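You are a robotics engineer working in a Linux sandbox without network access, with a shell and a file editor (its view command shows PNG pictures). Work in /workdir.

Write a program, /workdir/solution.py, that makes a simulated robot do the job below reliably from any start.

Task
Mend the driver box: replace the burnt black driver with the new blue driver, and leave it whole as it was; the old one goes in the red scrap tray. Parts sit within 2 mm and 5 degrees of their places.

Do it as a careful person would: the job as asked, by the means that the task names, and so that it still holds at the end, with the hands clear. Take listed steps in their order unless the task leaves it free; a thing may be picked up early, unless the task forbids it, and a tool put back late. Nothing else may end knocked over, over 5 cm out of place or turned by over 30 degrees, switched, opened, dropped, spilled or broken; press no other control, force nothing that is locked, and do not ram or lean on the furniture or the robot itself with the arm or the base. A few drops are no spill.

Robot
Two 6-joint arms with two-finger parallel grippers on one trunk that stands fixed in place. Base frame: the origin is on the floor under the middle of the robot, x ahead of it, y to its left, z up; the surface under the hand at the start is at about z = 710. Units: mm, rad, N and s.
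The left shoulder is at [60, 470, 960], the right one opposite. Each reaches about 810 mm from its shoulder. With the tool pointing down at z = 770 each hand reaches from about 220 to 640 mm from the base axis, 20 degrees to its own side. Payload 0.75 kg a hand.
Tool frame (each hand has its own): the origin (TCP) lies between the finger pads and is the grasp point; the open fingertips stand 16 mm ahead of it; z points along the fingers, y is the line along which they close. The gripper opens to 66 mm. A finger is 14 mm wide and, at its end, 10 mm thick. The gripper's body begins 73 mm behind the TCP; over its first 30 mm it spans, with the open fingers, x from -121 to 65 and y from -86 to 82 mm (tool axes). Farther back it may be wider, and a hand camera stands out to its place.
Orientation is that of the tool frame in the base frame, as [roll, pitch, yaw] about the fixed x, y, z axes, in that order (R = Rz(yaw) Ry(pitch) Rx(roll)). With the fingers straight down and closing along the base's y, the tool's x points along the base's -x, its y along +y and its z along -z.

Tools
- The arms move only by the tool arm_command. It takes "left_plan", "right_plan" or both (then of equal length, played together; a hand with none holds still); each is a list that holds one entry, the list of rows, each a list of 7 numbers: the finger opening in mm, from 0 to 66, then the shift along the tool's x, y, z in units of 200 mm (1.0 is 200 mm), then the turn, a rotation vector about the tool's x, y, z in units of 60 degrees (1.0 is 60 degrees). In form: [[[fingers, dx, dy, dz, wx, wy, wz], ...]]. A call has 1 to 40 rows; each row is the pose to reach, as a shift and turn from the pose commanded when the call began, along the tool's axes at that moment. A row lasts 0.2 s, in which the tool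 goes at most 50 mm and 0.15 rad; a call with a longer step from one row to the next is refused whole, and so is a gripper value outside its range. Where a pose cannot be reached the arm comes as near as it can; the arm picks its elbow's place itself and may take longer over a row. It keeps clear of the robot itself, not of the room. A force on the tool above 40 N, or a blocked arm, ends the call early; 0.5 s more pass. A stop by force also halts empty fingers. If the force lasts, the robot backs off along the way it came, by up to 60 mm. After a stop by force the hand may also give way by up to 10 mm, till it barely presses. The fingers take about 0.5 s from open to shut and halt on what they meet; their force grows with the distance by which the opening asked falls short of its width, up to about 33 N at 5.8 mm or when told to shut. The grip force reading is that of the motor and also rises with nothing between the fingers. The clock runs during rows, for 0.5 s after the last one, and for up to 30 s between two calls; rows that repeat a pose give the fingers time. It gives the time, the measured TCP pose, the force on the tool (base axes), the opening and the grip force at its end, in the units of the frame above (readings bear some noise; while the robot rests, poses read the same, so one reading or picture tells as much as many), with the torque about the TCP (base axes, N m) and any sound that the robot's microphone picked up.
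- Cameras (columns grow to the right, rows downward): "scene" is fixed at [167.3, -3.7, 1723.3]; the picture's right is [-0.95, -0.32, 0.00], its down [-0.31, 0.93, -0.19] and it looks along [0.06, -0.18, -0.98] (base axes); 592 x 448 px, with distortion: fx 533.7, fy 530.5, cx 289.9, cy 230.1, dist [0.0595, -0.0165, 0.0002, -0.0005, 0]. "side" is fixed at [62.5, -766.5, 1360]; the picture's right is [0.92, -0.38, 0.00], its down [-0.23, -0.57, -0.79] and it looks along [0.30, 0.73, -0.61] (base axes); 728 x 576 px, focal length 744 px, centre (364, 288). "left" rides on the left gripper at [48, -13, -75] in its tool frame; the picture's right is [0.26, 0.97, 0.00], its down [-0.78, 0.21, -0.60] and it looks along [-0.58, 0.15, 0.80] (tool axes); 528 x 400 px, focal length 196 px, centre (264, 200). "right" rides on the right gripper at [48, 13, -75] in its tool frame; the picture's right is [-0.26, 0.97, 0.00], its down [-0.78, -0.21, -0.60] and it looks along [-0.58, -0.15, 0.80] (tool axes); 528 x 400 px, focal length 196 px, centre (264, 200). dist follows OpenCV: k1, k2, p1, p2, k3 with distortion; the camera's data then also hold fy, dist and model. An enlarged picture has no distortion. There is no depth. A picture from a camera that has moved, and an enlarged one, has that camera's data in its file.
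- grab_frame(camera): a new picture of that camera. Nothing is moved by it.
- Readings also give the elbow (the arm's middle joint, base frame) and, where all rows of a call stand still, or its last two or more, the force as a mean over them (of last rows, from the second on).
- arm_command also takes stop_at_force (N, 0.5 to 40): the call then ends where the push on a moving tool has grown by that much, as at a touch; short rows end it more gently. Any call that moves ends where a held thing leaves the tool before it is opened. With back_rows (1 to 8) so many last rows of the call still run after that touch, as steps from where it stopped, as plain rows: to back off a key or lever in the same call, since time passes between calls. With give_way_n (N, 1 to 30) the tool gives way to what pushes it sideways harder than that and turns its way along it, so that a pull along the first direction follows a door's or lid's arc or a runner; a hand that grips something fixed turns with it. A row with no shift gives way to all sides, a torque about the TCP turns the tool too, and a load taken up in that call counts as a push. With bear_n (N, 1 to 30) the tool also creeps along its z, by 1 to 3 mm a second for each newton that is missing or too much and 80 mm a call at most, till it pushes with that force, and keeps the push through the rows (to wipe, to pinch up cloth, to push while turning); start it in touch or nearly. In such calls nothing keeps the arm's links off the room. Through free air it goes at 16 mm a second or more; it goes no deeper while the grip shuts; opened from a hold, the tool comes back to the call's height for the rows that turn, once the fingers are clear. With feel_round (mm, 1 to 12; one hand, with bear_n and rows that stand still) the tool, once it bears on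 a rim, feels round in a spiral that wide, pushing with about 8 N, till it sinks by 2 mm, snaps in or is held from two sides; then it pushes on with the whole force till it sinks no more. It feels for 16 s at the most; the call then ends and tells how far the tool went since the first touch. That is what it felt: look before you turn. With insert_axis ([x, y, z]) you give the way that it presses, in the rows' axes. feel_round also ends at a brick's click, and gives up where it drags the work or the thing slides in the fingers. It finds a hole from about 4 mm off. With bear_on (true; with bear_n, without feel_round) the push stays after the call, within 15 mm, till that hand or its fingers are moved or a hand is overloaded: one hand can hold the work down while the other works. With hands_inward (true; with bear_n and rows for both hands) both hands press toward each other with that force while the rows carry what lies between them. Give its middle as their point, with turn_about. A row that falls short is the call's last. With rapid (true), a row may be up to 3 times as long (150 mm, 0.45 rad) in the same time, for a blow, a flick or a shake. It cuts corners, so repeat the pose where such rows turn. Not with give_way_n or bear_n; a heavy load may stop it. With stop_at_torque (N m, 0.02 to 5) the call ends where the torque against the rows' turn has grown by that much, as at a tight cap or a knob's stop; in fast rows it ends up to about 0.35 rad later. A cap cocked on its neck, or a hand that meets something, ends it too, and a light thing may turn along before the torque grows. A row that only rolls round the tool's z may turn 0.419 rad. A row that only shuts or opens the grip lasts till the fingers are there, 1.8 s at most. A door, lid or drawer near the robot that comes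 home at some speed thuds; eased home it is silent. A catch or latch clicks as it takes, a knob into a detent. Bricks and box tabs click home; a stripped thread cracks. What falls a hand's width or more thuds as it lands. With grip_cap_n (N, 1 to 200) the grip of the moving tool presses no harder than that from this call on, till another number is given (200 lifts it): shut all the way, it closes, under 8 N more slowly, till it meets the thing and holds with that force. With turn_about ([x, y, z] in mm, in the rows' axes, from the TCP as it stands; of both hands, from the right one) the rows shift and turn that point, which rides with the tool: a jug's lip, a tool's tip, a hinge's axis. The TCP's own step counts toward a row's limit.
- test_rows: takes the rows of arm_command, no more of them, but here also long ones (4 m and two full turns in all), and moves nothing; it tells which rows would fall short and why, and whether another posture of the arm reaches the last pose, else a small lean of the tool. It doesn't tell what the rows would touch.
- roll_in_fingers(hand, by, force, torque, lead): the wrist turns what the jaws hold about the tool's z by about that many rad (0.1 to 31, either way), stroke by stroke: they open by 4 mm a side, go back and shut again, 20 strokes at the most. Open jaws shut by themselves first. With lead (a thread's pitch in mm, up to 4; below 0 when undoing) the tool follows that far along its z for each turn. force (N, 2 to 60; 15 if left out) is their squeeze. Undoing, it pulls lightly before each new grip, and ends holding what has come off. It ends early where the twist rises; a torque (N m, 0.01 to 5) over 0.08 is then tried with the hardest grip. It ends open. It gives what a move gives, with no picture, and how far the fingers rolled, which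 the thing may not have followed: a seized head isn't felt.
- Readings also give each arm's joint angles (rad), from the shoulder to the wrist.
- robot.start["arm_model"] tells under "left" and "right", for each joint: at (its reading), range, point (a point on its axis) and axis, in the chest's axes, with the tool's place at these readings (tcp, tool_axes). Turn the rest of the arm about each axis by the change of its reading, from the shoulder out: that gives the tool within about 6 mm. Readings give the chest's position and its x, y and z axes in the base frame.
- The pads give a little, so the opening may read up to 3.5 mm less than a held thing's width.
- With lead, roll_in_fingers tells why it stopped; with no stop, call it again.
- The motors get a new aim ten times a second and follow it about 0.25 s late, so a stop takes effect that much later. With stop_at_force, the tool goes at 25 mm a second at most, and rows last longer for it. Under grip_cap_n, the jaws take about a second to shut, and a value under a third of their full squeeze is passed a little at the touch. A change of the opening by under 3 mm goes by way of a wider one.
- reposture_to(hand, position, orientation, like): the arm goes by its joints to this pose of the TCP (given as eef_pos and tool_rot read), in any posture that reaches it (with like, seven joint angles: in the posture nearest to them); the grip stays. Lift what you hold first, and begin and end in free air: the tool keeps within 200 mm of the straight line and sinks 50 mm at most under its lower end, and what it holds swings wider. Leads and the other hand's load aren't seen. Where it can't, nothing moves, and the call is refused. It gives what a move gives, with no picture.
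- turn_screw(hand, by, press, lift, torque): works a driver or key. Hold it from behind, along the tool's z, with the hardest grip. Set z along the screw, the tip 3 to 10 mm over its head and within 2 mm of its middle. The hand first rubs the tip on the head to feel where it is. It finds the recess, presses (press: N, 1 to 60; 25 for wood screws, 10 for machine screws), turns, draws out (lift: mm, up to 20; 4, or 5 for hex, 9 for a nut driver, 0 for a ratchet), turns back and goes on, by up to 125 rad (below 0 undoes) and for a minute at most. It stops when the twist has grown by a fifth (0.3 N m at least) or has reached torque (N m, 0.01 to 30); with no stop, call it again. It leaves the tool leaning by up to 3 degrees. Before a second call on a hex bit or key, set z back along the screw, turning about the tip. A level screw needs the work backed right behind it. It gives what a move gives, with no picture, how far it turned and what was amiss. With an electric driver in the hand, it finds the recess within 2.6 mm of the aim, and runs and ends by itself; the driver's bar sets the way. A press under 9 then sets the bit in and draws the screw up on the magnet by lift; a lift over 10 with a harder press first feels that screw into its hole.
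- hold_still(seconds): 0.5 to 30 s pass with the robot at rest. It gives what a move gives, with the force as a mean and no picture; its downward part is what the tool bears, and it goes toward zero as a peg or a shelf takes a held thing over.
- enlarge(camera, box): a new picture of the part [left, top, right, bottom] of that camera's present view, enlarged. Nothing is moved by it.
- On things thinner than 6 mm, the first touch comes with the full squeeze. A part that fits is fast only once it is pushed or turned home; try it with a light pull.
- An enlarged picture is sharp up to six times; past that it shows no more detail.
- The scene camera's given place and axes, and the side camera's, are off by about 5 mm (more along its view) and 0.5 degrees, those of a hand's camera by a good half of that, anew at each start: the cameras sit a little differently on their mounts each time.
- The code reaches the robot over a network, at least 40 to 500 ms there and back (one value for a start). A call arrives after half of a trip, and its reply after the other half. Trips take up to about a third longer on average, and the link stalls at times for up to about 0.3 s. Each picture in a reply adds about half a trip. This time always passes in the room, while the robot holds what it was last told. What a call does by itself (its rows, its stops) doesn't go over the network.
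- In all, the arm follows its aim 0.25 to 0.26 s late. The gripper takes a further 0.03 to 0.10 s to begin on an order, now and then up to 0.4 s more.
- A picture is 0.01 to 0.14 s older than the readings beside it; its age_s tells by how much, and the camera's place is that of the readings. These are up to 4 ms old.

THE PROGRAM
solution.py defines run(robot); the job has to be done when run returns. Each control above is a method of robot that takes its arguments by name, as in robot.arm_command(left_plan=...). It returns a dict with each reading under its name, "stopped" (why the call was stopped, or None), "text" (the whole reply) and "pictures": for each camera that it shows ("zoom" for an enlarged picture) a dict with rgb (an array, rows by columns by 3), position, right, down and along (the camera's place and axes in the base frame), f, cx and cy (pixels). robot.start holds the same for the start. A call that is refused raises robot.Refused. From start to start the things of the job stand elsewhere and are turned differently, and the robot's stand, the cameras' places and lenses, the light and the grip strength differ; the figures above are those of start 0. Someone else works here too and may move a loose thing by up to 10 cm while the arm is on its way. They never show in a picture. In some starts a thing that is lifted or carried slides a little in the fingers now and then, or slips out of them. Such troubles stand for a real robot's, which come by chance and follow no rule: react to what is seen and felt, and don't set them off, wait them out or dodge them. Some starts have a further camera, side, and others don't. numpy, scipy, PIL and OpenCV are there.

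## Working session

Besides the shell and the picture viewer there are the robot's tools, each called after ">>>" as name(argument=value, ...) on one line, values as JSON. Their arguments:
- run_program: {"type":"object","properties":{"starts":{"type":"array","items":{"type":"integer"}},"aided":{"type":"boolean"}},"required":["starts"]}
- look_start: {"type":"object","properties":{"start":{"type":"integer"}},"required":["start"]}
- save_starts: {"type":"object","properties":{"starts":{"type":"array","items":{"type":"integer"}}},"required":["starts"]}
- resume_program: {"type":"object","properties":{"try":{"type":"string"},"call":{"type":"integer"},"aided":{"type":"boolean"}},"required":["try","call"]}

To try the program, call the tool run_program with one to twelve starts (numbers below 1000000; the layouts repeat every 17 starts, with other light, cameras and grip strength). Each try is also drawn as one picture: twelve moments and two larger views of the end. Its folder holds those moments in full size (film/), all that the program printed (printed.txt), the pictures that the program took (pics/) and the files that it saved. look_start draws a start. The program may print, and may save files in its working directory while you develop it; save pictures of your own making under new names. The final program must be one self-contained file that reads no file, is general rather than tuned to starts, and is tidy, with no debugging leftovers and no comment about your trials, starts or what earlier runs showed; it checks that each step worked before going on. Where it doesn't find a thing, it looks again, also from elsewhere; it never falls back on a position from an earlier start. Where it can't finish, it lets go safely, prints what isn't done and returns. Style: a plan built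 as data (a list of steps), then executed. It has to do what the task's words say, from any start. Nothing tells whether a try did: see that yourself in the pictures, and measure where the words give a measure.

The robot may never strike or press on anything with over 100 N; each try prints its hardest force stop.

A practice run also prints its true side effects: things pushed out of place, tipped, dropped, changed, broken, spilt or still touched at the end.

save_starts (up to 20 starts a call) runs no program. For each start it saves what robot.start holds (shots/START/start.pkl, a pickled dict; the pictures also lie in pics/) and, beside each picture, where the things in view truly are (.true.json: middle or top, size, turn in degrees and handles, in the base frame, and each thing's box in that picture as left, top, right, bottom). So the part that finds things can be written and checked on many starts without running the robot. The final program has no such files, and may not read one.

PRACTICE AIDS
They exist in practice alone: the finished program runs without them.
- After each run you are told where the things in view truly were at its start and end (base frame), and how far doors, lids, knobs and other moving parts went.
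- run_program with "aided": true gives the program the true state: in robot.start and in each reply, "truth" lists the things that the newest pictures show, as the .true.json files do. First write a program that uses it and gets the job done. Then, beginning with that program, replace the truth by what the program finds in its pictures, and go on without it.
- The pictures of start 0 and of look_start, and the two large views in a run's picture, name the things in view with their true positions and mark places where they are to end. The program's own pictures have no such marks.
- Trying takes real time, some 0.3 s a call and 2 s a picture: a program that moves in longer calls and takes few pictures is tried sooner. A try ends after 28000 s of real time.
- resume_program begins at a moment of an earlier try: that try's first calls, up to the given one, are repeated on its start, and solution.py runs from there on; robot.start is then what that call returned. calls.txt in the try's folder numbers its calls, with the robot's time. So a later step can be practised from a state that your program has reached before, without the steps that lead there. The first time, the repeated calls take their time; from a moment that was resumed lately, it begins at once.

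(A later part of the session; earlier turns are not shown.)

```bash
cd /workdir && cat src/c_models.py src/d_kinematics.py src/e_hand.py
```

```text
# ---------------------------------------------------------------- the things of the job (mm)

TABLE_Z = 710.0
BOARD_Z = TABLE_Z + 42.0
TRAY_FLOOR = 4.0
SLOTS = (-57.0, -19.0, 19.0, 57.0)
SEAT_Z = 3.0
PIN_LENGTH = 5.9
SINK_MIDDLE = 1.05
DRIVER_HEIGHT = 24.75
HOOD_HEIGHT = 35.0


def driver_blocks(burnt=False, pins=True):
    """A driver stands on the tips of its pins; its yellow end points along -x."""
    sink, board = (DARK, DARK) if burnt else (BLUE, RED)
    blocks = [(-11.95, 11.95, -9, 9, 8.4, 9.9, board, True),
              (-11.95, -6.85, -9, 9, 9.9, 9.95, YELLOW, True),
              (-11, -7.4, -1.8, 1.8, 9.9, 11.2, SCREEN, False),
              (-5.85, 7.95, -6.46, 6.46, 9.9, 13.4, sink, True)]
    blocks += [(-5.85, 7.95, y - 0.68, y + 0.68, 13.4, DRIVER_HEIGHT, sink, True) for y in np.linspace(-5.78, 5.78, 5)]
    for y in (-6.35, 6.35):
        blocks.append((-10.2, 10.2, y - 1.27, y + 1.27, PIN_LENGTH, 8.4, DARK, True))
        if pins:
            blocks.append((-9.3, 9.3, y - 0.4, y + 0.4, 0, PIN_LENGTH, SCREEN, False))
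    return blocks


def placed(blocks, x, y, z):
    return [tuple(np.add(b[:6], (x, x, y, y, z, z))) + b[6:] for b in blocks]


@lru_cache
def box_shape(drivers):
    """The box's origin is the middle of its board. drivers: "good", "unknown" or None for each slot."""
    blocks = [(-55, 55, -100, 100, -42, -1.6, METAL, False), (-49.8, 49.8, -94.6, 94.6, -1.6, 0, GREEN, True)]
    blocks += [(-20.3, 20.3, y - 2.1, y + 2.1, 0, 8.2, DARK, True) for y in (-78.6, 78.6)]
    for y, driver in zip(SLOTS, drivers):
        slot = [(-18.1, -12.95, -9.6, 9.6, 0, 0.05, YELLOW, True),
                (33.15, 43.05, -13, 3.9, 0, 8.75, WHITE, True),
                (34, 43, 8, 17, 0, 11.3, SCREEN, False)]
        slot += [(-11.5, 11.5, row - 2.3, row + 2.3, 0, 8.55, DARK, True) for row in (-6.35, 6.35)]
        if driver == "unknown":
            slot.append((-12.5, 12.5, -9.5, 9.5, 8.6, SEAT_Z + DRIVER_HEIGHT, SCREEN, False))
        elif driver:
            slot += placed(driver_blocks(pins=False), 0, 0, SEAT_Z)
        blocks += placed(slot, 0, y, 0)
    return Shape(blocks)


def hood_blocks(slots=True):
    """The hood stands on its open side, with its slotted top up."""
    x, y, z = 21.6, 82.6, HOOD_HEIGHT - 2.4
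    blocks = [(-24, 24, -85, 85, z, HOOD_HEIGHT, WHITE, True), (-x, x, -y, y, z - 0.03, z, SHADE, False)]
    for side in (-1, 1):
        blocks += [(*sorted((side * x, side * 24)), -85, 85, 0, z, WHITE, True),
                   (-x, x, *sorted((side * y, side * 85)), 0, z, WHITE, True),
                   (side * x - 0.03, side * x + 0.03, -y, y, 0.03, z, SHADE, False),
                   (-x, x, side * y - 0.03, side * y + 0.03, 0.03, z, SHADE, False)]
    return blocks + [(-15, 15, y - 2, y + 2, z - 0.06, HOOD_HEIGHT + 0.03, HOLE, slots) for y in range(-70, 71, 10)]


def finger_shape(opening, material=DARK):
    """The last 30 mm of both fingers, about the point between their pads."""
    hulls = []
    for side in (-1, 1):
        corners = []
        for back in (0, 30):
            front, rear = 4.94 + 0.19 * back, -4.94 - 0.36 * back
            inner, outer = opening / 2 - 0.17 + 0.106 * back, opening / 2 + 1.51 + 0.458 * back
            outline = ((front, inner), (front, outer), (rear, outer), (rear, inner))
            corners += [(x, side * (y + 0.011 * x), 16 - back + 0.043 * x) for x, y in outline]
        edges = [(i, (i + 1) % 4) for i in range(4)] + [(i, i + 4) for i in range(4)]
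        hulls.append((np.array(corners), material, edges))
    return Shape(hulls=hulls)


def finger_screen(opening):
    """All that the fingers may hide from their own camera."""
    hulls = []
    for side in (-1, 1):
        corners = []
        for back, inner, outer, front, rear in ((-0.6, -0.6, 2.2, 5.4, -5.6), (30, 2.2, 16.5, 11.2, -17),
                                                (45, 3.5, 36, 19, -40), (70, 5, 50, 24, -70)):
            corners += [(x, side * (opening / 2 + y), 16 - back) for x in (front, rear) for y in (inner, outer)]
        hulls += [(np.array(corners[k:k + 8]), SCREEN, []) for k in (0, 4, 8)]
    return Shape(hulls=hulls)


def tray_shape(x, y, height):
    walls = [(s * x - 1.5, s * x + 1.5, -y, y, 0, height, METAL, False) for s in (-1, 1)]
    walls += [(-x, x, s * y - 1.5, s * y + 1.5, 0, height, METAL, False) for s in (-1, 1)]
    return Shape(walls + [(-x, x, -y, y, 0, TRAY_FLOOR, METAL, False)])


SCRAP_TRAY = tray_shape(48.5, 53.5, 25)
SPARES_TRAY = tray_shape(38.5, 43.5, 9)
PLATFORM = Shape([(-500, 188, -999, 999, 0, 835, SCREEN, False)])
NEW_DRIVER = Shape(driver_blocks(), spacing=0.5)
BURNT_DRIVER = Shape(driver_blocks(burnt=True), spacing=0.5)
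HOOD = Shape(hood_blocks())
CLOSED_BOX = Shape(box_shape((None,) * 4).blocks + hood_blocks())
OUTLINES = {HOOD: Shape(hood_blocks(slots=False)),
            CLOSED_BOX: Shape(box_shape((None,) * 4).blocks + hood_blocks(slots=False))}


def ring(x, y, z):
    return [(x, y, z), (-x, y, z), (-x, -y, z), (x, -y, z), (x, y, z)]


def on_leaflet(*points):
    """Points of the leaflet's sheet, each given by how far it is to the left and up from the middle of its foot."""
    return [(up * np.sin(LEAFLET_LEAN), left, up * np.cos(LEAFLET_LEAN)) for left, up in points]


LEAFLET_LEAN = 0.468
BOX_PATTERN = pattern(GREEN, [[(28, -90, 0), (-45, -90, 0), (-45, 90, 0), (28, 90, 0)], [(-32, -85, 0), (-32, 85, 0)],
                              [(47, -90, 0), (47, 90, 0)]],
                      [ring(60, 105, 0), ring(14, 76, HOOD_HEIGHT), [(38, -62, 7), (38, 60, 7)]])
HOOD_PATTERN = pattern(BUSY, [ring(21, 83, HOOD_HEIGHT), ring(21, 83, 14)], [ring(48, 108, 14)], 9.0)
SCRAP_PATTERN = pattern(RED, [ring(44, 49, 25), ring(30, 35, 14)], [ring(60, 65, 25), ring(60, 65, 0)], 8.0)
SPARES_PATTERN = pattern(GREEN, [ring(35, 40, 7), ring(20, 25, 7)], [ring(47, 52, 7)], 8.0)
LEAFLET_PATTERN = pattern(
    GREEN, [on_leaflet((178, 215), (90, 188)), on_leaflet((165, 232), (85, 212)), on_leaflet((42, 212), (-46, 187)),
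            on_leaflet((-88, 207), (-178, 183)), on_leaflet((174, 82), (48, 43), (28, 86)),
            on_leaflet((-18, 29), (-183, 29), (-183, 104), (-18, 104), (-18, 29))],
    [on_leaflet((195, 150), (-195, 150)), on_leaflet((195, 285), (-195, 285)), on_leaflet((3, 15), (3, 130)),
     on_leaflet((155, 110), (55, 82)), on_leaflet((-35, 66), (-170, 66)), on_leaflet((190, 45), (90, 15)),
     on_leaflet((200, 20), (200, 270)), on_leaflet((-202, 20), (-202, 270))])
LEAFLET = Shape(hulls=[(np.array([(x, y, z) for x, z in ((-12, 0), (134, 285), (200, 0)) for y in (-220, 220)]),
                        SCREEN, [])])


def resting(blocks, axis, degrees):
    """A part's pose when it has rolled over by an angle and lies on a level surface."""
    R = turn(np.radians(degrees) * np.eye(3)[axis])
    corners = np.array([corner for b in blocks for corner in product(b[0:2], b[2:4], b[4:6])])
    middle = R @ (corners.min(0) + corners.max(0)) / 2
    return pose((*-middle[:2], -(corners @ R[2]).min()), R)


DRIVER_STOPS = [resting(driver_blocks(), *roll) for roll in ((0, 0), (0, 99.7), (0, -99.7), (1, 105), (1, -112.3))]
DRIVER_RESTS = DRIVER_STOPS + [resting(driver_blocks(), *roll) for roll in [*product((0, 1), (-74, 74)), (0, 180)]]
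HOOD_STOPS = [resting(hood_blocks(), 0, degrees) for degrees in (0, 90, -90)]
HOOD_ROLLS = [resting(hood_blocks(), 1, degrees) for degrees in range(0, 360, 30)]
HOOD_RESTS = HOOD_STOPS + HOOD_ROLLS[3::3]


# ---------------------------------------------------------------- the arms' kinematics

DOWN = np.diag([-1.0, 1.0, -1.0])


def pointing_down(heading=0.0, tilt=0.0):
    """A tool orientation: the hand camera looks along heading, and tilt swings the fingers that way too."""
    return turn((0, 0, heading)) @ DOWN @ turn((0, -tilt, 0))


class Chain:
    """An arm with a ball wrist, elbow up. Its joints: swing, shoulder, elbow, forearm roll, wrist, hand roll."""

    FLANGE = turn((0, -np.pi / 2, 0)) @ DOWN

    def __init__(self, start, side):
        model = start["arm_model"][side]
        chest = pose(start["chest position"], np.array(start["chest axes"], float).T)
        _, shoulder, _, elbow, _, wrist, _ = apply(chest, model["point"])
        self.shoulder = shoulder
        self.upper_arm, self.forearm = length(elbow - shoulder), length(wrist - elbow)
        self.hand = length(apply(chest, model["tcp"]) - wrist)
        self.most_bend, self.most_roll = model["range"][5][1], model["range"][6][1]

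    def span(self, T):
        return T[..., :3, 3] - self.hand * T[..., :3, 2] - self.shoulder

    def joints(self, T):
        """The joint angles for one tool pose or an array of them."""
        x, y, z = np.moveaxis(self.span(T), -1, 0)
        a, b = self.upper_arm, self.forearm
        elbow = np.arccos(np.clip((x * x + y * y + z * z - a * a - b * b) / (2 * a * b), -1, 0.9995))
        swing = np.arctan2(y, x)
        shoulder = -np.arctan2(z, np.hypot(x, y)) - np.arctan2(b * np.sin(elbow), a + b * np.cos(elbow))
        forearm = Rotation.from_euler("ZY", np.stack([swing, shoulder + elbow], -1)).as_matrix()
        M = np.swapaxes(forearm, -1, -2) @ T[..., :3, :3] @ self.FLANGE.T
        wrist = np.arctan2(M[..., 1, 0], -M[..., 2, 0]), np.arccos(np.clip(M[..., 0, 0], -1, 1))
        return np.stack([swing, shoulder, elbow, *wrist, np.arctan2(M[..., 0, 1], M[..., 0, 2])], -1)

    def forward(self, joints):
        """The tool's pose and its Jacobian (mm, rad)."""
        R, point, axes, points = np.eye(3), self.shoulder, [], []
        links = (0, self.upper_arm, self.forearm, 0, 0, self.hand)
        for axis, angle, link in zip(np.eye(3)[[2, 1, 1, 0, 1, 0]], joints, links):
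            axes.append(R @ axis)
            points.append(point)
            R = R @ turn(axis * angle)
            point = point + link * R[:, 0]
        return pose(point, R @ self.FLANGE), np.hstack([np.cross(axes, point - np.array(points)), axes]).T

    def strain(self, T):
        """0 for an easy pose, 1 at the bounds of what the arm does well, more beyond them."""
        span = np.linalg.norm(self.span(T), axis=-1)
        _, _, _, twist, bend, roll = np.moveaxis(self.joints(T), -1, 0)
        full = self.upper_arm + self.forearm
        return np.max([(span - full + 66) / 52, (290 - span) / 80, (np.abs(twist) - 0.8) / 0.7,
                       (0.7 - bend) / 0.4, (bend - self.most_bend + 0.4) / 0.28,
                       (np.abs(roll) - self.most_roll + 0.6) / 0.42, np.zeros_like(span)], axis=0)


# ---------------------------------------------------------------- one arm with its gripper and camera

OPEN, SHUT = 66.0, 0.0


class Trouble(Exception):
    """Something did not go as meant."""


def backed(T, distance):
    """The fingers' pose moved as nearly upward as it can be without moving along their closing line."""
    up = UP - T[2, 1] * T[:3, 1]
    return shifted(T, distance * up / length(up))


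class Hand:
    """Moves the fingers to poses in the room as the hand's own camera sees it.

    The joints are soft and stick, so each rests somewhere in a band about its aim. The middles and widths of the
    bands are learnt from the readings, and the aim runs ahead of each joint by what that joint lags.
    """

    USUAL_FINGERS = pose((3.7, 0.0, -1.5))
    HALF_BANDS = np.array([3.0, 20.0, 5.0, 3.5, 5.5, 3.5]) * 1e-3
    STIFFNESS = np.array([100.0, 150.0, 170.0, 80.0, 80.0, 15.0]) * 1e3

    def __init__(self, robot, side):
        self.robot, self.side = robot, side
        self.chain = Chain(robot.start, side)
        self.take_readings(robot.start)
        self.camera = View(robot.start["pictures"][side]).carried(inverse(self.reading))
        self.aim = self.reading.copy()
        self.opening = min(OPEN, self.width)
        self.fingers, self.finger_views = self.USUAL_FINGERS, []
        self.bias = np.zeros(6)
        self.play = np.stack([np.zeros(6), self.HALF_BANDS], 1)
        self.doubt = np.array([np.diag([0.02, 0.2 * half]) ** 2 for half in self.HALF_BANDS])
        self.heard = ""

    def take_readings(self, reply):
        own = {key[len(self.side) + 1:]: value for key, value in reply.items() if key.startswith(self.side + "_")}
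        self.reading = pose(own["eef_pos"], Rotation.from_euler("xyz", own["tool_rot"]).as_matrix())
        self.joints = self.chain.joints(self.reading)
        self.width, self.upthrust = own["grip_width"], own["ft_force"][2]

    @property
    def pose(self):
        """Where the fingers are in the room: the reading, put right by what the camera has shown."""
        return self.as_seen(self.reading)

    def as_seen(self, reading):
        return nudged(reading @ self.fingers, self.bias)

    def as_read(self, T):
        """What the arm reads with the fingers at a pose, or at each of an array of poses."""
        T = np.array(T)
        T[..., :3, :3] = turn(-self.bias[3:]) @ T[..., :3, :3]
        T[..., :3, 3] -= self.bias[:3]
        return T @ inverse(self.fingers)

    def correct(self, change):
        """Take in that the fingers, and all that their camera has just shown, really lie off by a change."""
        self.bias = twist_between(self.reading @ self.fingers, change @ self.pose)

    def picture(self, points=None):
        """A view in the tool's frame; with points, an enlarged one of the part that holds them. The arm creeps on
        a little after a move, so the camera's place also renews the reading."""
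        if points is None:
            view = View(self.robot.grab_frame(camera=self.side)["pictures"][self.side])
        else:
            view = View(enlarged(self.robot, self.side, self.camera.carried(self.pose @ inverse(self.fingers)), points))
        self.reading = view.frame @ inverse(self.camera.frame)
        return view.carried(inverse(self.reading))

    def look(self, points=None):
        view = self.picture(points).carried(self.pose @ inverse(self.fingers))
        view.screens = [(finger_screen(self.width), self.pose)]
        return view

    def find_fingers(self):
        """The camera sits a little differently each time; pictures of the open fingers before several
        backgrounds tell how. Each call adds one."""
        shape, usual = finger_shape(OPEN), self.USUAL_FINGERS
        outline = apply(self.pose @ inverse(self.fingers) @ usual, list(product((-18, 14), (-48, 48), (-12, 26))))
        self.finger_views.append(self.picture(outline))
        shifts = np.array(list(product(np.arange(-10.0, 11.0), repeat=3)))
        contrast = sum(edge_contrast(shape, usual, view, shifts, 1.0) for view in self.finger_views)
        rough = shifted(usual, shifts[contrast.argmax()])
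        fit = fit_shape(shape, rough, self.finger_views, (1.5, 1, 0.6, 0.6), [3] * 3 + [0.003] * 3)
        if fit.share > 0.6:
            self.fingers = fit.pose

    def command(self, control, **arguments):
        try:
            reply = control(**arguments)
        except self.robot.Refused as refusal:
            raise Trouble(f"the {self.side} arm refuses: {refusal}") from None
        self.take_readings(reply)
        return reply

    def send(self, aims, opening):
        """Command a string of aims, cut into such rows and calls as the robot takes."""
        rows = [T for A, B in zip([self.aim] + aims, aims) for T in between(A, B, 48.0, 0.145)]
        self.opening, self.heard = float(opening), ""
        for first in range(0, len(rows), 40):
            batch = rows[first:first + 40]
            steps = [inverse(self.aim) @ aim for aim in batch]
            plan = [[self.opening, *(s[:3, 3] / 200).tolist(), *(turn_vector(s) / np.radians(60)).tolist()]
                    for s in steps]
            reply = self.command(self.robot.arm_command, **{self.side + "_plan": [plan]})
            self.heard += " ".join(line for line in reply["text"].splitlines() if line.startswith("heard"))
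            self.aim = batch[-1]
            if reply["stopped"]:
                self.aim = self.reading
                angles = Rotation.from_matrix(self.aim[:3, :3]).as_euler("xyz")
                self.command(self.robot.reposture_to, hand=self.side, position=self.aim[:3, 3].tolist(),
                             orientation=angles.tolist())
                raise Trouble(f"the {self.side} arm {reply['stopped']}")

    def aim_for(self, reading, heading, force=0.0):
        """The aim that brings the joints, each moving one way (heading), to a reading against a downward force."""
        J = self.chain.forward(self.chain.joints(reading))[1]
        return nudged(reading, J @ (heading * self.play[:, 1] - self.play[:, 0] + J[2] * force / self.STIFFNESS))

    def move(self, *poses, opening=None, pace=40.0, touching=False):
        """Go through poses in straight lines, by pace (mm) a row."""
        last, setout, upthrust = self.reading, self.joints, self.upthrust
        heading, extreme, aims = np.zeros(6), setout, []
        for goal in map(self.as_read, poses):
            for T in between(last, goal, pace, min(0.13, pace / 150)):
                joints = self.chain.joints(T)
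                turned = np.abs(joints - extreme) > 1e-3
                heading = np.where(turned, np.sign(joints - extreme), heading)
                extreme = np.where(turned, joints, extreme)
                aims.append(self.aim_for(T, heading))
            last = goal
        self.send(aims + aims[-1:] * (1 if pace < 15 else 3), self.opening if opening is None else opening)
        if not touching and self.upthrust < max(upthrust, 3) + 4:
            self.learn_play(heading, length(self.joints - setout))

    def push(self, goal, force):
        """Slowly build up a force (N, upward) on what holds the fingers at or short of a pose."""
        reading = self.as_read(goal)
        heading = np.clip((self.chain.joints(raised(reading, np.sign(force))) - self.chain.joints(reading)) / 3e-4, -1, 1)
        aims = between(self.aim, self.aim_for(reading, heading, force), 2.5, 0.02)
        self.send(aims + aims[-1:], self.opening)

    def learn_play(self, heading, travel):
        lag = self.joints - self.chain.joints(self.aim)
        for j in range(6):
            self.doubt[j] += np.diag([0.03 * travel + 3e-4, 0.1 * travel * self.HALF_BANDS[j] + 1e-4]) ** 2
            sense = np.array([1.0, -heading[j]])
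            noise = 3e-3 + (0 if heading[j] else self.play[j, 1])
            gain = self.doubt[j] @ sense / (sense @ self.doubt[j] @ sense + noise ** 2)
            self.play[j] += gain * (lag[j] - sense @ self.play[j])
            self.doubt[j] -= np.outer(gain, sense @ self.doubt[j])
        self.play[:, 1] = np.clip(self.play[:, 1], 0.6 * self.HALF_BANDS, 1.6 * self.HALF_BANDS)

    def descend(self, goal):
        """Come down to a pose, again if the sticking joints leave the fingers off it. A light touch at the
        very end does no harm."""
        lead, free = np.zeros(3), max(self.upthrust, 1.5)
        for misses in range(4):
            if misses:
                self.move(backed(goal, 14), pace=8)
            self.move(shifted(goal, lead), pace=5)
            miss, touching = (self.pose - goal)[:3, 3], self.upthrust > free + 5
            if touching and (miss[2] > 4 or length(miss[:2]) > 3):
                self.move(backed(goal, 40), pace=10, touching=True)
                raise Trouble(f"the {self.side} fingers meet something on their way down")
            if length(miss * (1, 1, 0.6 * (not touching))) < 1.5:
                return
            lead = np.clip(lead - 0.7 * miss * (1, 1, not touching), -3, 3)

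    def ease(self):
        """Stop pushing: aim each joint at the middle of its band, where it gives way to both sides alike."""
        self.move(self.pose, pace=10, touching=True)

    def grip(self, opening):
        self.ease()
        self.send([self.aim] * 4, opening)


def enlarged(robot, camera, view, points):
    """A sharper picture of the part of a camera's view that holds the points."""
    pixels = np.clip(view.project(points)[0], 0, view.size)
    share = np.clip((np.ptp(pixels, axis=0) / view.size).max(), 1 / 6, 0.95)
    half = np.floor(share * view.size / 2)
    middle = np.round(np.clip((pixels.min(0) + pixels.max(0)) / 2, half, view.size - half))
    return robot.enlarge(camera=camera, box=[int(v) for v in np.r_[middle - half, middle + half]])["pictures"]["zoom"]
```

```bash
cd /workdir && cat src/f_bench.py src/g_planner.py
```

```text
# ---------------------------------------------------------------- what is known of the bench

Grasp = namedtuple("Grasp", "pose width opening cost firm")


def grasp_pose(pad, heading, tilt):
    """The fingers' pose that has the place 5 mm behind their tips at the point pad."""
    return pose(pad, pointing_down(heading, tilt)) @ pose((0, 0, -11))


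def driver_grasps():
    """By the heat sink from above, or by the board from below. Those across the fins are firm enough to plug."""
    grasps = []
    for quarter, degrees in product(range(4), range(-60, 61, 5)):
        heading, tilt, lengthwise = quarter * np.pi / 2, np.radians(degrees), quarter % 2
        height = 13.5 + 5 * np.cos(tilt) + 4 * abs(np.sin(tilt))
        cost = (degrees / 35) ** 2 + 0.3 * lengthwise
        for shy in (0.0, 3.5) if abs(degrees) > 30 else (0.0,):
            pad = (SINK_MIDDLE, 0, height) - shy * np.sign(tilt) * turn((0, 0, heading))[:, 0]
            firm = not lengthwise and not shy and abs(degrees) <= 35
            width, opening = (13.8, 28.0) if lengthwise else (12.9, 24.0)
            grasps.append(Grasp(grasp_pose(pad, heading, tilt), width, opening, cost + shy / 5, firm))
        if degrees % 10 == 0:
            below = grasp_pose((0, 0, 9.0), heading, np.pi + tilt)
            grasps.append(Grasp(below, 18.0 + 6 * lengthwise, 36.0, cost + 2, False))
    return grasps


def hood_grasps():
    """Across the hood, from any of its four long sides. Those in the middle of its top are firm enough to plug."""
    grasps = []
    for side, heading, along, degrees in product(range(4), (np.pi / 2, -np.pi / 2), (0, -60, 60), range(-60, 61, 5)):
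        width, height = (35.0, 48.0) if side % 2 else (48.0, 35.0)
        for depth, play in (7.0 if side % 2 else 12.0, 18.0), (7.0, 8.0):
            T = inverse(HOOD_ROLLS[3 * side]) @ grasp_pose((0, along, height - depth), heading, np.radians(degrees))
            firm = not side and not along and abs(degrees) <= 25 and depth > 10
            clear = room_left([T], hand_points(width + play), [(pose(HOOD.middle), HOOD.corners[-1] - HOOD.middle)])
            if (firm or degrees % 15 == 0) and clear[0] >= 0:
                grasps.append(Grasp(T, width, width + play, (degrees / 35) ** 2 + abs(along) / 40 + 15 / play, firm))
    return grasps


class Part:
    """A thing that gets carried. It is plugged into the box, lies loose at a pose, is held, or is lost.

    rests: the ways in which it can lie, stops: those in which it may be left to change the grip. hover and touch:
    the heights over its home at which it clears all and at which it meets its seat, leeway: how far off it may be then.
    """

    def __init__(self, name, shape, colours, grasps, rests, stops, hover, touch, leeway):
        self.name, self.shape, self.colours, self.grasps = name, shape, colours, grasps
        self.rests, self.stops, self.hover, self.touch, self.leeway = rests, stops, hover, touch, leeway
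        self.home = None
        self.plugged = False
        self.pose = self.last_pose = None
        self.hand = self.grasp = self.hold = None

    def distrust(self, grasp):
        """Make a grasp that has failed, and those like it, less likely to be chosen again."""
        self.grasps = [other._replace(cost=other.cost + 1.5 * (length(turn_vector(inverse(grasp.pose) @ other.pose)) < 0.3))
                       for other in self.grasps]


def solid(T, x0, x1, y0, y1, z0, z1):
    low, high = np.array([x0, y0, z0], float), np.array([x1, y1, z1], float)
    return T @ pose((low + high) / 2), (high - low) / 2


def over(shape, T, point):
    return bool(np.all(np.abs(apply(inverse(T), point)[:2]) < shape.corners[-1, :2]))


class Bench:
    def __init__(self):
        self.box = self.scrap_tray = self.spares_tray = self.leaflet = None
        self.slots = ("unknown",) * 4
        self.table = np.zeros((0, 2))
        driver = driver_grasps(), DRIVER_RESTS, DRIVER_STOPS, 40.0, 6.4, (1.3, 0.8, 0.05, 0.05, 0.05)
        hood = hood_grasps(), HOOD_RESTS, HOOD_STOPS, 45.0, 8.2, (1.3, 1.3, 0.025, 0.04, 0.015)
        self.hood = Part("hood", HOOD, (BUSY,), *hood)
        self.burnt = Part("burnt driver", BURNT_DRIVER, (DARK, YELLOW), *driver)
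        self.spare = Part("new driver", NEW_DRIVER, (BLUE, RED, YELLOW), *driver)
        self.parts = (self.hood, self.burnt, self.spare)
        self.hood.home, self.hood.plugged = np.eye(4), True

    def pose_of(self, part):
        if part.hand:
            return part.hand.pose @ part.hold
        return self.box @ part.home if part.plugged and self.box is not None else part.pose

    def trays(self):
        trays = (SCRAP_TRAY, self.scrap_tray), (SPARES_TRAY, self.spares_tray)
        return [(shape, T) for shape, T in trays if T is not None]

    def support(self, point):
        """The height of the surface under a point."""
        if over(CLOSED_BOX, self.box, point):
            return BOARD_Z
        return TABLE_Z + TRAY_FLOOR * any(over(shape, T, point) for shape, T in self.trays())

    def known_parts(self, without):
        return [(p, self.pose_of(p)) for p in self.parts if p is not without and self.pose_of(p) is not None]

    def held(self):
        return [(part.shape, self.pose_of(part)) for part in self.parts if part.hand]

    def bodies(self, without=None):
        """Shapes with their poses, for telling what hides what in a picture. The box comes first."""
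        bodies = [(box_shape(self.slots), self.box)] + [(p.shape, T) for p, T in self.known_parts(without)]
        bodies += self.trays() + [(PLATFORM, np.eye(4)), (LEAFLET, self.leaflet)]
        return [(shape, T) for shape, T in bodies if T is not None]

    def solids(self, without=None):
        """Blocks (pose, half sizes) that a hand has to keep clear of. The table comes first."""
        solids = [solid(np.eye(4), -500, 1500, -999, 999, 0, TABLE_Z), solid(np.eye(4), -500, 185, -999, 999, 0, 835)]
        if self.box is None:
            return solids
        solids += [solid(self.box, -56, 56, -101, 101, -42, 0), solid(self.box, -21, 44, -81, 81, 0, 11.5)]
        solids += [solid(self.box, -12, 12, y - 9, y + 9, 0, 28) for y, driver in zip(SLOTS, self.slots) if driver]
        for part, T in self.known_parts(without):
            if not part.hand:
                solids.append((T @ pose(part.shape.middle), np.ptp(part.shape.corners, axis=0) / 2 + 2))
        for shape, T in self.trays():
            solids += [solid(T, *np.add(block[:6], (-3, 3, -3, 3, -9, 0.5))) for block in shape.blocks]
        if self.leaflet is not None:
            solids.append(solid(self.leaflet @ pose(rotation=turn((0, LEAFLET_LEAN, 0))), -10, 200, -222, 222, 0, 310))
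        return solids


# ---------------------------------------------------------------- choosing hands, grasps and ways

Carry = namedtuple("Carry", "hand grasp place final")
HOVER = 30.0
REGRASP_COST = 4.0


@lru_cache
def hand_points(opening):
    """Points all over the hand (x, y, z, the room each needs, the further room it likes to have)."""
    points = []
    for back, side in product((0, 4, 9, 15, 22, 30, 40, 50, 60), (-1, 1)):
        xs = np.linspace(-5 - 0.4 * back, 5 + 0.19 * back + max(0.0, 0.4 * (back - 35)), 3)
        points += [(x, side * (opening / 2 + y), 16 - back) for x in xs for y in (0.1 * back, 1.7 + 0.46 * back)]
    points += product((-38, 26), np.linspace(-84, 84, 7), (-72, -95))
    points += [(x, y, z) for x, z in ((42, -80), (56, -74), (63, -85)) for y in (-20, 0, 20)]
    points += [(x, y, z) for x, z in ((-70, -105), (-110, -90), (-121, -106), (-78, -135)) for y in (-22, 0, 22)]
    points += product((-35, 35), (-40, 40), (-135, -180, -225))
    points = np.array(points, np.float32)
    back = np.minimum(16 - points[:, 2:], 110)
    return np.hstack([points, 0.5 + 0.06 * back, 2.5 + 0.15 * back])


def part_points(part, T=np.eye(4), room=3.0):
    """The same for the outline of a part at a pose."""
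    spans = [np.linspace(a, b, int((b - a) / 25) + 2) for a, b in zip(part.shape.corners[0], part.shape.corners[-1])]
    points = apply(T, list(product(*spans)))
    return np.hstack([points, np.full((len(points), 2), (room, 12.0))])


def room_left(poses, points, solids):
    """For each pose: below 0 if the points would hit a solid, 1 if they have all the room they like."""
    poses, points = np.asarray(poses, np.float32), np.asarray(points, np.float32)
    extent = np.linalg.norm(points[:, :3], axis=1).max() + 25
    least = np.ones(len(poses), np.float32)
    for T, half in solids:
        local = inverse(T).astype(np.float32) @ poses
        near = np.flatnonzero(((np.abs(local[:, :3, 3]) - half).max(1) < extent) & (least >= 0))
        for batch in np.array_split(near, len(near) // 2000 + 1):
            gaps = np.abs(local[batch, :3, :3] @ points[:, :3].T + local[batch, :3, 3:]) - np.float32(half)[:, None]
            least[batch] = np.minimum(least[batch], ((gaps.max(1) - points[:, 3]) / points[:, 4]).min(1, initial=1))
    return least


def efforts(hand, poses, opening, solids):
    """How hard each pose of the fingers is to take up from above; infinite if it can't be."""
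    cost = np.full(len(poses), np.inf)
    able = np.flatnonzero(poses[:, 2, 2] < -0.45)
    if len(able):
        reads = hand.as_read(poses[able])
        strain = np.maximum(hand.chain.strain(reads), hand.chain.strain(raised(reads, HOVER)))
        able, strain = able[strain <= 1], strain[strain <= 1]
        room = room_left(poses[able], hand_points(opening), solids)
        cost[able] = np.where(room < 0, np.inf, 2 * strain ** 2 + 2 * (1 - room) ** 2 + 1 + poses[able, 2, 2])
    return cost


def grasp_efforts(hand, places, grasps, solids):
    """The efforts of holding a part at each place (rows) with each grasp (columns)."""
    costs = np.empty((len(places), len(grasps)))
    for opening in {grasp.opening for grasp in grasps}:
        columns = [k for k, grasp in enumerate(grasps) if grasp.opening == opening]
        poses = np.array(places)[:, None] @ np.array([grasps[k].pose for k in columns])
        costs[:, columns] = efforts(hand, poses.reshape(-1, 4, 4), opening, solids).reshape(len(places), -1)
    return costs


def free_places(bench, part, rests, most):
    """Poses for a part on free spots of the table near the box."""
    spots = bench.table[np.argsort(np.linalg.norm(bench.table - bench.box[:2, 3], axis=1))]
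    poses = np.array([[flat_pose(x, y, TABLE_Z, yaw) for yaw in np.radians(range(0, 360, 30))] for x, y in spots])
    if not len(poses):
        return []
    room = room_left(poses.reshape(-1, 4, 4), part_points(part, room=15.0), bench.solids(part)[1:])
    free = room.reshape(len(spots), -1) >= 0
    if part is bench.hood:
        for end in -55, 55:
            ends = (poses @ (0, end, 0, 1))[..., None, :2]
            free &= np.linalg.norm(ends - spots, axis=-1).min(-1) < 25
    free[np.cumsum(free.any(1)) > most] = False
    return [T @ rest for T in poses[free] for rest in rests]


def plan_carry(bench, hands, part, goals, goal_costs=0.0, plug=False):
    """The first carry of the cheapest way to bring a part to one of the goals, with stops to change the grip."""
    solids, start = bench.solids(part), bench.pose_of(part)
    grasps = part.grasps + ([part.grasp._replace(pose=inverse(part.hold))] if part.hand else [])
    own, weak = np.array([g.cost for g in grasps]), np.where([g.firm for g in grasps], 0, np.inf)

    def table(places):
        return np.array([grasp_efforts(hand, places, grasps, solids) for hand in hands])

    if part.hand:
        take = np.full((len(hands), len(grasps)), np.inf)
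        take[hands.index(part.hand), -1] = 0
    else:
        take = table([start])[:, 0] + own + (weak if part.plugged else 0)
    finish = table(goals) + np.reshape(goal_costs, (-1, 1)) + (weak + own if plug else 0)
    places, onward = list(goals), finish
    if (take + finish.min(1)).min() > REGRASP_COST + 1 and np.isfinite(take).any():
        stops = free_places(bench, part, part.stops[:1] if start[2, 2] > 0.7 else part.stops, 24)
        if stops:
            at_stops = table(stops)
            places += stops
            for _ in range(3):
                from_stop = (at_stops + own + onward.min(1)[:, None]).min((0, 2))
                onward = np.concatenate([finish, at_stops + from_stop[:, None] + REGRASP_COST], 1)
    turning = np.array([length(turn_vector(inverse(start) @ place)) for place in places])
    total = take[:, None] + onward + 0.25 * turning[:, None]
    if not np.isfinite(total.min()):
        raise Trouble(f"no hand can carry the {part.name} from where it is")
    h, p, g = np.unravel_index(total.argmin(), total.shape)
    return Carry(hands[h], grasps[g], places[p], p < len(goals))


def plan_lookout(bench, hands, point, distance, facing=None):
    """A hand and a pose from which its camera has a point in the free part of its picture."""
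    angles = list(product(np.radians(range(-180, 180, 15)), np.radians(range(-20, 50, 10))))
    costs, choices = [], []
    for hand in hands:
        eye = apply(inverse(hand.fingers), hand.camera.eye)
        seen = eye + distance * (0.9 * hand.camera.axes[2] - 0.42 * hand.camera.axes[1])
        poses = np.array([pose(point, pointing_down(*pair)) @ pose(-seen) for pair in angles])
        askew = 0 if facing is None else 3 * (1 - np.cos(np.array(angles)[:, 0] - facing))
        turning = 0.1 * np.abs(hand.chain.joints(hand.as_read(poses)) - hand.joints).max(1)
        costs += list(efforts(hand, poses, OPEN, bench.solids()) + askew + turning + 3 * (1 + poses[:, 2, 2]))
        choices += [(hand, T) for T in poses]
    if not np.isfinite(min(costs)):
        raise Trouble("no hand can get a view of the place")
    return choices[int(np.argmin(costs))]


def plan_way(bench, hand, goal, load=None, opening=None):
    """Poses that lead the fingers up from where they are, over all things and down to a goal."""
    points = hand_points(round(max(hand.width, opening or 0)))
    if load:
        points = np.vstack([points, part_points(load, load.hold)])
    solids, ends, ways = bench.solids(load), (hand.pose, goal), []
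    for level, pull_in in product((BOARD_Z + 55, BOARD_Z + 110, BOARD_Z + 190), (0, 70, 150)):
        tops = [raised(T, max(0.0, level - apply(T, points[:, :3])[:, 2].min())) for T in ends]
        knots = [hand.chain.joints(hand.as_read(T)) for T in tops]
        if pull_in:
            inward = [hand.chain.shoulder[:2] - T[:2, 3] for T in tops]
            near = [shifted(T, (*(pull_in * way / length(way)), 0)) for T, way in zip(tops, inward)]
            knots[1:1] = [hand.chain.joints(hand.as_read(T)) for T in near]
        way = [ends[0], tops[0]]
        for a, b in zip(knots, knots[1:]):
            count = int(np.ceil(np.abs((b - a) * (4.5, 4.5, 3.5, 2, 2, 1.1)).max() / 0.26)) + 1
            way += [hand.as_seen(hand.chain.forward(q)[0]) for q in np.linspace(a, b, count + 1)[1:-1]]
        way += [tops[1], goal]
        dense = np.array([T for A, B in zip(way, way[1:]) for T in between(A, B, 12.0, 0.1)])
        apart = np.min([np.abs(dense - T)[:, :3] @ (60, 60, 60, 1) for T in ends], axis=0).max(1)
        room = room_left(dense[apart > 20], points, solids).min(initial=1)
        ways.append((min(room, 0.4), -len(ways), way[1:]))
        if room >= 0.4:
            break
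    room, _, way = max(ways, key=lambda entry: entry[:2])
    if room < -0.3:
        raise Trouble(f"the {hand.side} hand has no free way")
    return way
```

```bash
cd /workdir && cat src/h_looking.py
```

```text
# ---------------------------------------------------------------- finding the things

ALL_ROUND = np.radians(np.arange(-180, 180, 6))
WHOLE_BENCH = (460, 0), (290, 430)
HALF_TURN = flat_pose(0, 0, 0, np.pi)
LOOSE, CLOSE, LEVEL = (12, 12, 12, 0.06, 0.06, 0.06), (5, 5, 2, 0.012, 0.012, 0.03), (12, 12, 2, 0.01, 0.01, 0.08)


class FixedCamera:
    def __init__(self, robot, name):
        self.robot, self.name = robot, name
        self.view = View(robot.start["pictures"][name])

    def look(self, points=None):
        if points is None:
            return View(self.robot.grab_frame(camera=self.name)["pictures"][self.name])
        return View(enlarged(self.robot, self.name, self.view, points))


def around(point, radius):
    return point + radius * np.vstack([np.eye(3), -np.eye(3)])


def on_level(T, z):
    return flat_pose(*T[:2, 3], z, yaw_of(T))


def level_by(hand, seen, true):
    """Set a hand's height and lean right by a thing whose own are known. Gives the thing's pose."""
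    change = true @ inverse(seen)
    slide = (hand.pose - change @ hand.pose)[:3, 3] * (1, 1, 0)
    hand.correct(shifted(change, slide))
    return shifted(true, slide)


def likeliest(rated, count):
    """The best few of some pairs (rating, thing), without their ratings."""
    return [thing for _, thing in sorted(rated, key=lambda entry: -entry[0])[:count]]


def merit(fit):
    """The edge points that agree with the picture, less those that don't."""
    return fit.count * (2 - 1 / max(fit.share, 0.1))


def fit_slotted(shape, T, views, reaches, leeway, others=(), pivot=None):
    """fit_shape for the hood, whose slots are easily taken for their neighbours: it is also tried by its outline
    alone, and then slid along slot by slot."""

    def fit(start, rounds, fitted=shape):
        return fit_shape(fitted, start, views, rounds, leeway, others, T, pivot)

    best = max(fit(T, reaches), fit(fit(T, reaches[:-1], OUTLINES[shape]).pose, reaches[-2:]), key=merit)
    for _ in range(3):
        slid = {k: fit_shape(shape, best.pose @ pose((0, 10 * k, 0)), views, (1.5,), [1e-5] * 6, others) for k in range(-3, 4)}
        slots = max(slid, key=lambda k: merit(slid[k]) - abs(k))
        if not slots or merit(slid[slots]) < 50:
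            break
        best = fit(slid[slots].pose, reaches[-3:])
    return best


def fit_box(bench, view, T, reaches, leeway, pivot=None):
    closed = bench.hood.plugged
    others = bench.bodies(bench.hood if closed else None)[1:]
    fitting, shape = (fit_slotted, CLOSED_BOX) if closed else (fit_shape, box_shape(bench.slots))
    return fitting(shape, T, [view], reaches, leeway, others, pivot=pivot)


def find_box(bench, view, middle, reach, pivot=None):
    """Search a region for the box; None if it isn't there. A box that is known is taken to have turned little.

    A hand's view comes with the pivot about which that hand may lean otherwise than it reads.
    """
    yaws = ALL_ROUND if bench.box is None else yaw_of(bench.box) + ALL_ROUND[np.abs(ALL_ROUND) < 1.2]
    rough = find_pattern(BOX_PATTERN, view, BOARD_Z, middle, reach, yaws, bench.held(), 3, 6.0)
    leeway, last = (LEVEL, ()) if pivot is None else (LOOSE, (1,))
    best = max((fit_box(bench, view, T, (16, 12, 8, 5, 3, 2) + last, leeway, pivot) for _, T in rough), key=merit)
    return best if best.share > 0.6 and best.count > 30 else None


def see_box(bench, hand, view, reaches=(8, 5, 3, 2, 1, 0.6)):
    """Find the box from a hand, and set right whichever of the two is off. Gives the view as corrected.

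    A hand that holds the hood sees too little of the box to search for it.
    """
    fingers, blinkered = hand.pose, bench.hood.hand is hand
    fit = fit_box(bench, view, bench.box, reaches, CLOSE if blinkered else LOOSE, fingers[:3, 3])
    if blinkered:
        fit = fit if fit.share > 0.55 and fit.count > 15 else None
    elif fit.share < 0.7 or fit.count < 60:
        view = hand.look()
        fit = find_box(bench, view, bench.box[:2, 3], (140, 140), fingers[:3, 3])
    if fit is None:
        raise Trouble("the box is not where it was")
    change = bench.box @ inverse(fit.pose)
    off = twist_between(fingers, change @ fingers)
    shift, yaw = (15, 0.07) if hand.bias.any() else (45, 0.18)
    if length(off[:2]) < shift and abs(off[5]) < yaw:
        hand.correct(change)
    else:
        bench.box = level_by(hand, fit.pose, on_level(fit.pose, BOARD_Z))
    return view.carried(hand.pose @ inverse(fingers))


def find_flat(bench, wanted, views, middle, reach, yaws=ALL_ROUND[:30]):
    """Where on the table a pattern is, by the view that shows it best; None if it is nowhere in the region."""
    found = [find_pattern(wanted, view, TABLE_Z, middle, reach, yaws, bench.bodies())[0] for view in views]
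    score, T = max(found, key=lambda entry: entry[0])
    return T if score > 0.35 else None


def bare_table(bench, view):
    """Spots near the box at which the view shows the plain table, which is what most of its surroundings show."""
    steps = np.arange(-350, 351, 35.0)
    spots = np.array([bench.box[:2, 3] + step for step in product(steps, steps)])
    spots = spots[spots[:, 0] > 215]
    angles = np.radians(range(0, 360, 45))
    ring_points = np.vstack([(0, 0), 30 * np.stack([np.cos(angles), np.sin(angles)], 1)])
    pixels = view.project(np.dstack([spots[:, None] + ring_points, np.full((len(spots), 9), TABLE_Z)]))[0]
    colours = np.log(view.sample(pixels, 1.0) + 10)
    shown = view.inside(pixels).all(1)
    near = shown & (np.linalg.norm(spots - bench.box[:2, 3], axis=1) < 230)
    bright = colours[near].reshape(-1, 3)
    excess = colours - np.median(bright[bright.mean(1) > np.median(bright.mean(1))], axis=0)
    light = excess.mean(-1)
    alike = (light > -0.5) & (np.abs(excess - light[..., None]).max(-1) < 0.075)
    return spots[shown & alike.all(1)]


def driver_spots(bench, part, view):
    """Points at which a view may show a loose driver, on the table or on the box, with how sure each is."""
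    return [(sure, point) for z in (TABLE_Z, BOARD_Z)
            for sure, point in small_spots(view, part.colours[0], z + 14, bench.bodies(part))
            if abs(bench.support(point) - z) < 10 and 150 < point[0] < 760 and abs(point[1]) < 520]


def rate_fits(bench, part, view, point, guesses, leeway, slides):
    """Fits of a driver that begin at the likeliest guesses, each with its quality (up to 2)."""
    others = bench.bodies(part)
    likeness = Likeness(view, point, 22, part.colours, others)
    rated = likeliest((likeness.rate(part.shape, T, slide) for T in guesses for slide in slides), 4 + len(guesses) // 100)
    fits = [fit_shape(part.shape, T, [view], (3, 2, 1.2, 0.8, 0.5), leeway, others) for T in rated]
    return [(likeness.rate(part.shape, fit.pose)[0] + fit.share, fit) for fit in fits]


def fit_driver(bench, part, view, point, guesses, leeway, slides=(None,)):
    quality, best = max(rate_fits(bench, part, view, point, guesses, leeway, slides), key=lambda entry: entry[0])
    return best.pose if quality > 1.1 and best.count > 15 else None


def driver_at(bench, part, view, point):
    """The pose of a driver that lies flat or leans on something at a point of a close view; None if there is none."""
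    z = bench.support(point)
    flat = [flat_pose(*point[:2], z, yaw) @ rest for yaw in np.radians(range(0, 360, 15)) for rest in part.rests]
    found = fit_driver(bench, part, view, point, flat, (6, 6, 2, 0.015, 0.015, 0.2), [UP])
    if found is None:
        raised_point = view.on_plane(view.project(point)[0], (z + 17) * UP, UP)
        leaning = [pose(raised_point, R) @ pose(-part.shape.middle) for R in Rotation.random(900, 0).as_matrix()]
        found = fit_driver(bench, part, view, point, leaning, (6, 6, 5, 0.2, 0.2, 0.2), [UP])
    return found


def find_driver(bench, part, camera, near, reach):
    """Look closely where a driver was last seen, then at each likely spot within reach of there."""

    def nearest_spots(view, point, within, count):
        return likeliest(((sure - length(spot - point) / reach, spot) for sure, spot in driver_spots(bench, part, view)
                          if length((spot - point)[:2]) < within), count)

    if part.pose is not None:
        view = camera.look(around(near, 42))
        slides = None, UP, near - view.eye
        found = fit_driver(bench, part, view, near, [part.pose], (6, 6, 5, 0.04, 0.04, 0.12), slides)
        if found is not None:
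            return found
    for point in nearest_spots(camera.look(), near, reach, 5):
        view = camera.look(around(point, 42))
        for spot in nearest_spots(view, point, 30, 2):
            found = driver_at(bench, part, view, spot)
            if found is not None:
                return found


def hood_at(bench, view, rough):
    """Fits of the hood, whichever way it has rolled, to what a view shows about a level pose."""
    others, shifts = bench.bodies(bench.hood), np.array(list(product(range(-30, 31, 3), range(-30, 31, 3), [0])))

    def best_shift(T):
        contrast = edge_contrast(HOOD, T, view, shifts, 2.0, others)
        return contrast.max(), shifted(T, shifts[contrast.argmax()])

    rated = [max((best_shift(rough @ flat_pose(0, 0, 0, yaw) @ roll) for yaw in np.linspace(-0.18, 0.18, 7)),
                 key=lambda entry: entry[0]) for roll in HOOD_ROLLS]
    return [fit_slotted(HOOD, T, [view], (8, 5, 3, 2, 1), (12, 12, 12, 0.15, 0.15, 0.1), others)
            for T in likeliest(rated, 5)]


def find_hood(bench, hood, camera, near, reach):
    """The pose of the loose hood; of its two likenesses the one nearer to the last."""
    view, others, last = camera.look(), bench.bodies(hood), hood.last_pose
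    fits = [fit_slotted(HOOD, hood.pose, [view], (12, 8, 5, 3, 2, 1), LOOSE, others)] if hood.pose is not None else []
    if not fits or fits[0].share < 0.7 or fits[0].count < 100:
        outlines = find_pattern(HOOD_PATTERN, view, TABLE_Z, near[:2], (reach, reach), ALL_ROUND[:30], others, 3)
        roughs = [T for score, T in outlines if score > 0.2]
        roughs.append(flat_pose(*near[:2], bench.support(near), np.arctan2(-last[0, 1], last[1, 1])))
        if length((near - bench.box[:3, 3])[:2]) < reach:
            roughs.append(bench.box)
        for rough in roughs:
            close = view if isinstance(camera, Hand) else camera.look(around(rough[:3, 3], 125))
            fits += hood_at(bench, close, rough)
    best = max(fits, key=merit)
    if best.share < 0.55 or best.count < 40:
        return None
    return best.pose if np.diag(best.pose.T @ last)[:2] @ (0.3, 1) > 0 else best.pose @ HALF_TURN


def find_loose(bench, part, camera, reach):
    """Look for a loose part within reach of where it last was, and note its pose. Tells whether it is there."""
    near = apply(part.last_pose, part.shape.middle)
    seen = (find_hood if part is bench.hood else find_driver)(bench, part, camera, near, reach)
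    if seen is None:
        return False
    rest = max(part.rests, key=lambda rest: rest[2, :3] @ seen[2, :3])
    resting_pose = on_level(seen @ inverse(rest), bench.support(apply(seen, part.shape.middle))) @ rest
    if resting_pose[2, :3] @ seen[2, :3] > np.cos(0.07) and abs(resting_pose[2, 3] - seen[2, 3]) < 10:
        seen = level_by(camera, seen, resting_pose) if isinstance(camera, Hand) else resting_pose
    part.pose = part.last_pose = seen
    return True


def see_hold(bench, part, view):
    """Measure how a part sits in the fingers, between which it may have slid and swung."""
    fingers = part.hand.pose
    T, others = fingers @ part.hold, bench.bodies(part)
    if part is bench.hood:
        leeway = (3, 3, 4, 0.05, 0.05, 0.03)
        fits = [fit_slotted(HOOD, T, [view], (4, 2, 1, 0.6), leeway, others)]
        if fits[0].share < 0.75:
            fits += [fit_slotted(HOOD, fingers @ pose((0, 0, sunk), turn((0, swung, 0))) @ part.hold, [view],
                                 (8, 5, 3, 2, 1, 0.6), leeway, others) for sunk in (0, 6) for swung in (-0.15, 0, 0.15)]
        best = max(fits, key=merit)
        seen = best.pose if best.share > 0.55 and best.count > 60 else None
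    else:
        point, leeway = apply(T, part.shape.middle), (2, 2, 2, 0.05, 0.05, 0.05)
        seen = fit_driver(bench, part, view, point, [T], leeway)
        if seen is None:
            slips = product((-4, -2, 0, 2, 4), (-3, 0, 3, 6, 9), np.radians(range(-36, 37, 9)))
            guesses = [fingers @ pose((x, 0, z + 11), turn((0, swung, 0))) @ pose((0, 0, -11)) @ part.hold
                       for x, z, swung in slips]
            seen = fit_driver(bench, part, view, point, guesses, leeway)
    if seen is None:
        raise Trouble(f"the {part.name} sits badly in the fingers")
    part.hold = inverse(fingers) @ seen


def see_slots(bench, hand):
    """Tell which way round the open box stands, by its yellow marks, and which driver is the burnt one."""
    view = hand.look()
    full = box_shape(("good",) * 4)
    likeness = Likeness(view, bench.box[:3, 3], 80, (YELLOW,))
    if likeness.rate(full, bench.box @ HALF_TURN)[0] > likeness.rate(full, bench.box)[0]:
        bench.box, bench.hood.home = bench.box @ HALF_TURN, HALF_TURN @ bench.hood.home
    view = see_box(bench, hand, view)
    seats = [pose((0, y, SEAT_Z)) for y in SLOTS]
    blue = [Likeness(view, apply(bench.box @ seat, NEW_DRIVER.middle), 16, (BLUE,)).rate(NEW_DRIVER, bench.box @ seat)[0]
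            for seat in seats]
    least, *others = np.argsort(blue)
    if blue[least] > 0.4 * blue[others[0]] or blue[others[0]] < 0.2:
        raise Trouble("it is not clear which driver is the burnt one")
    bench.slots = tuple(None if k == least else "good" for k in range(4))
    bench.burnt.home = bench.spare.home = seats[least]
    bench.burnt.plugged = True
```

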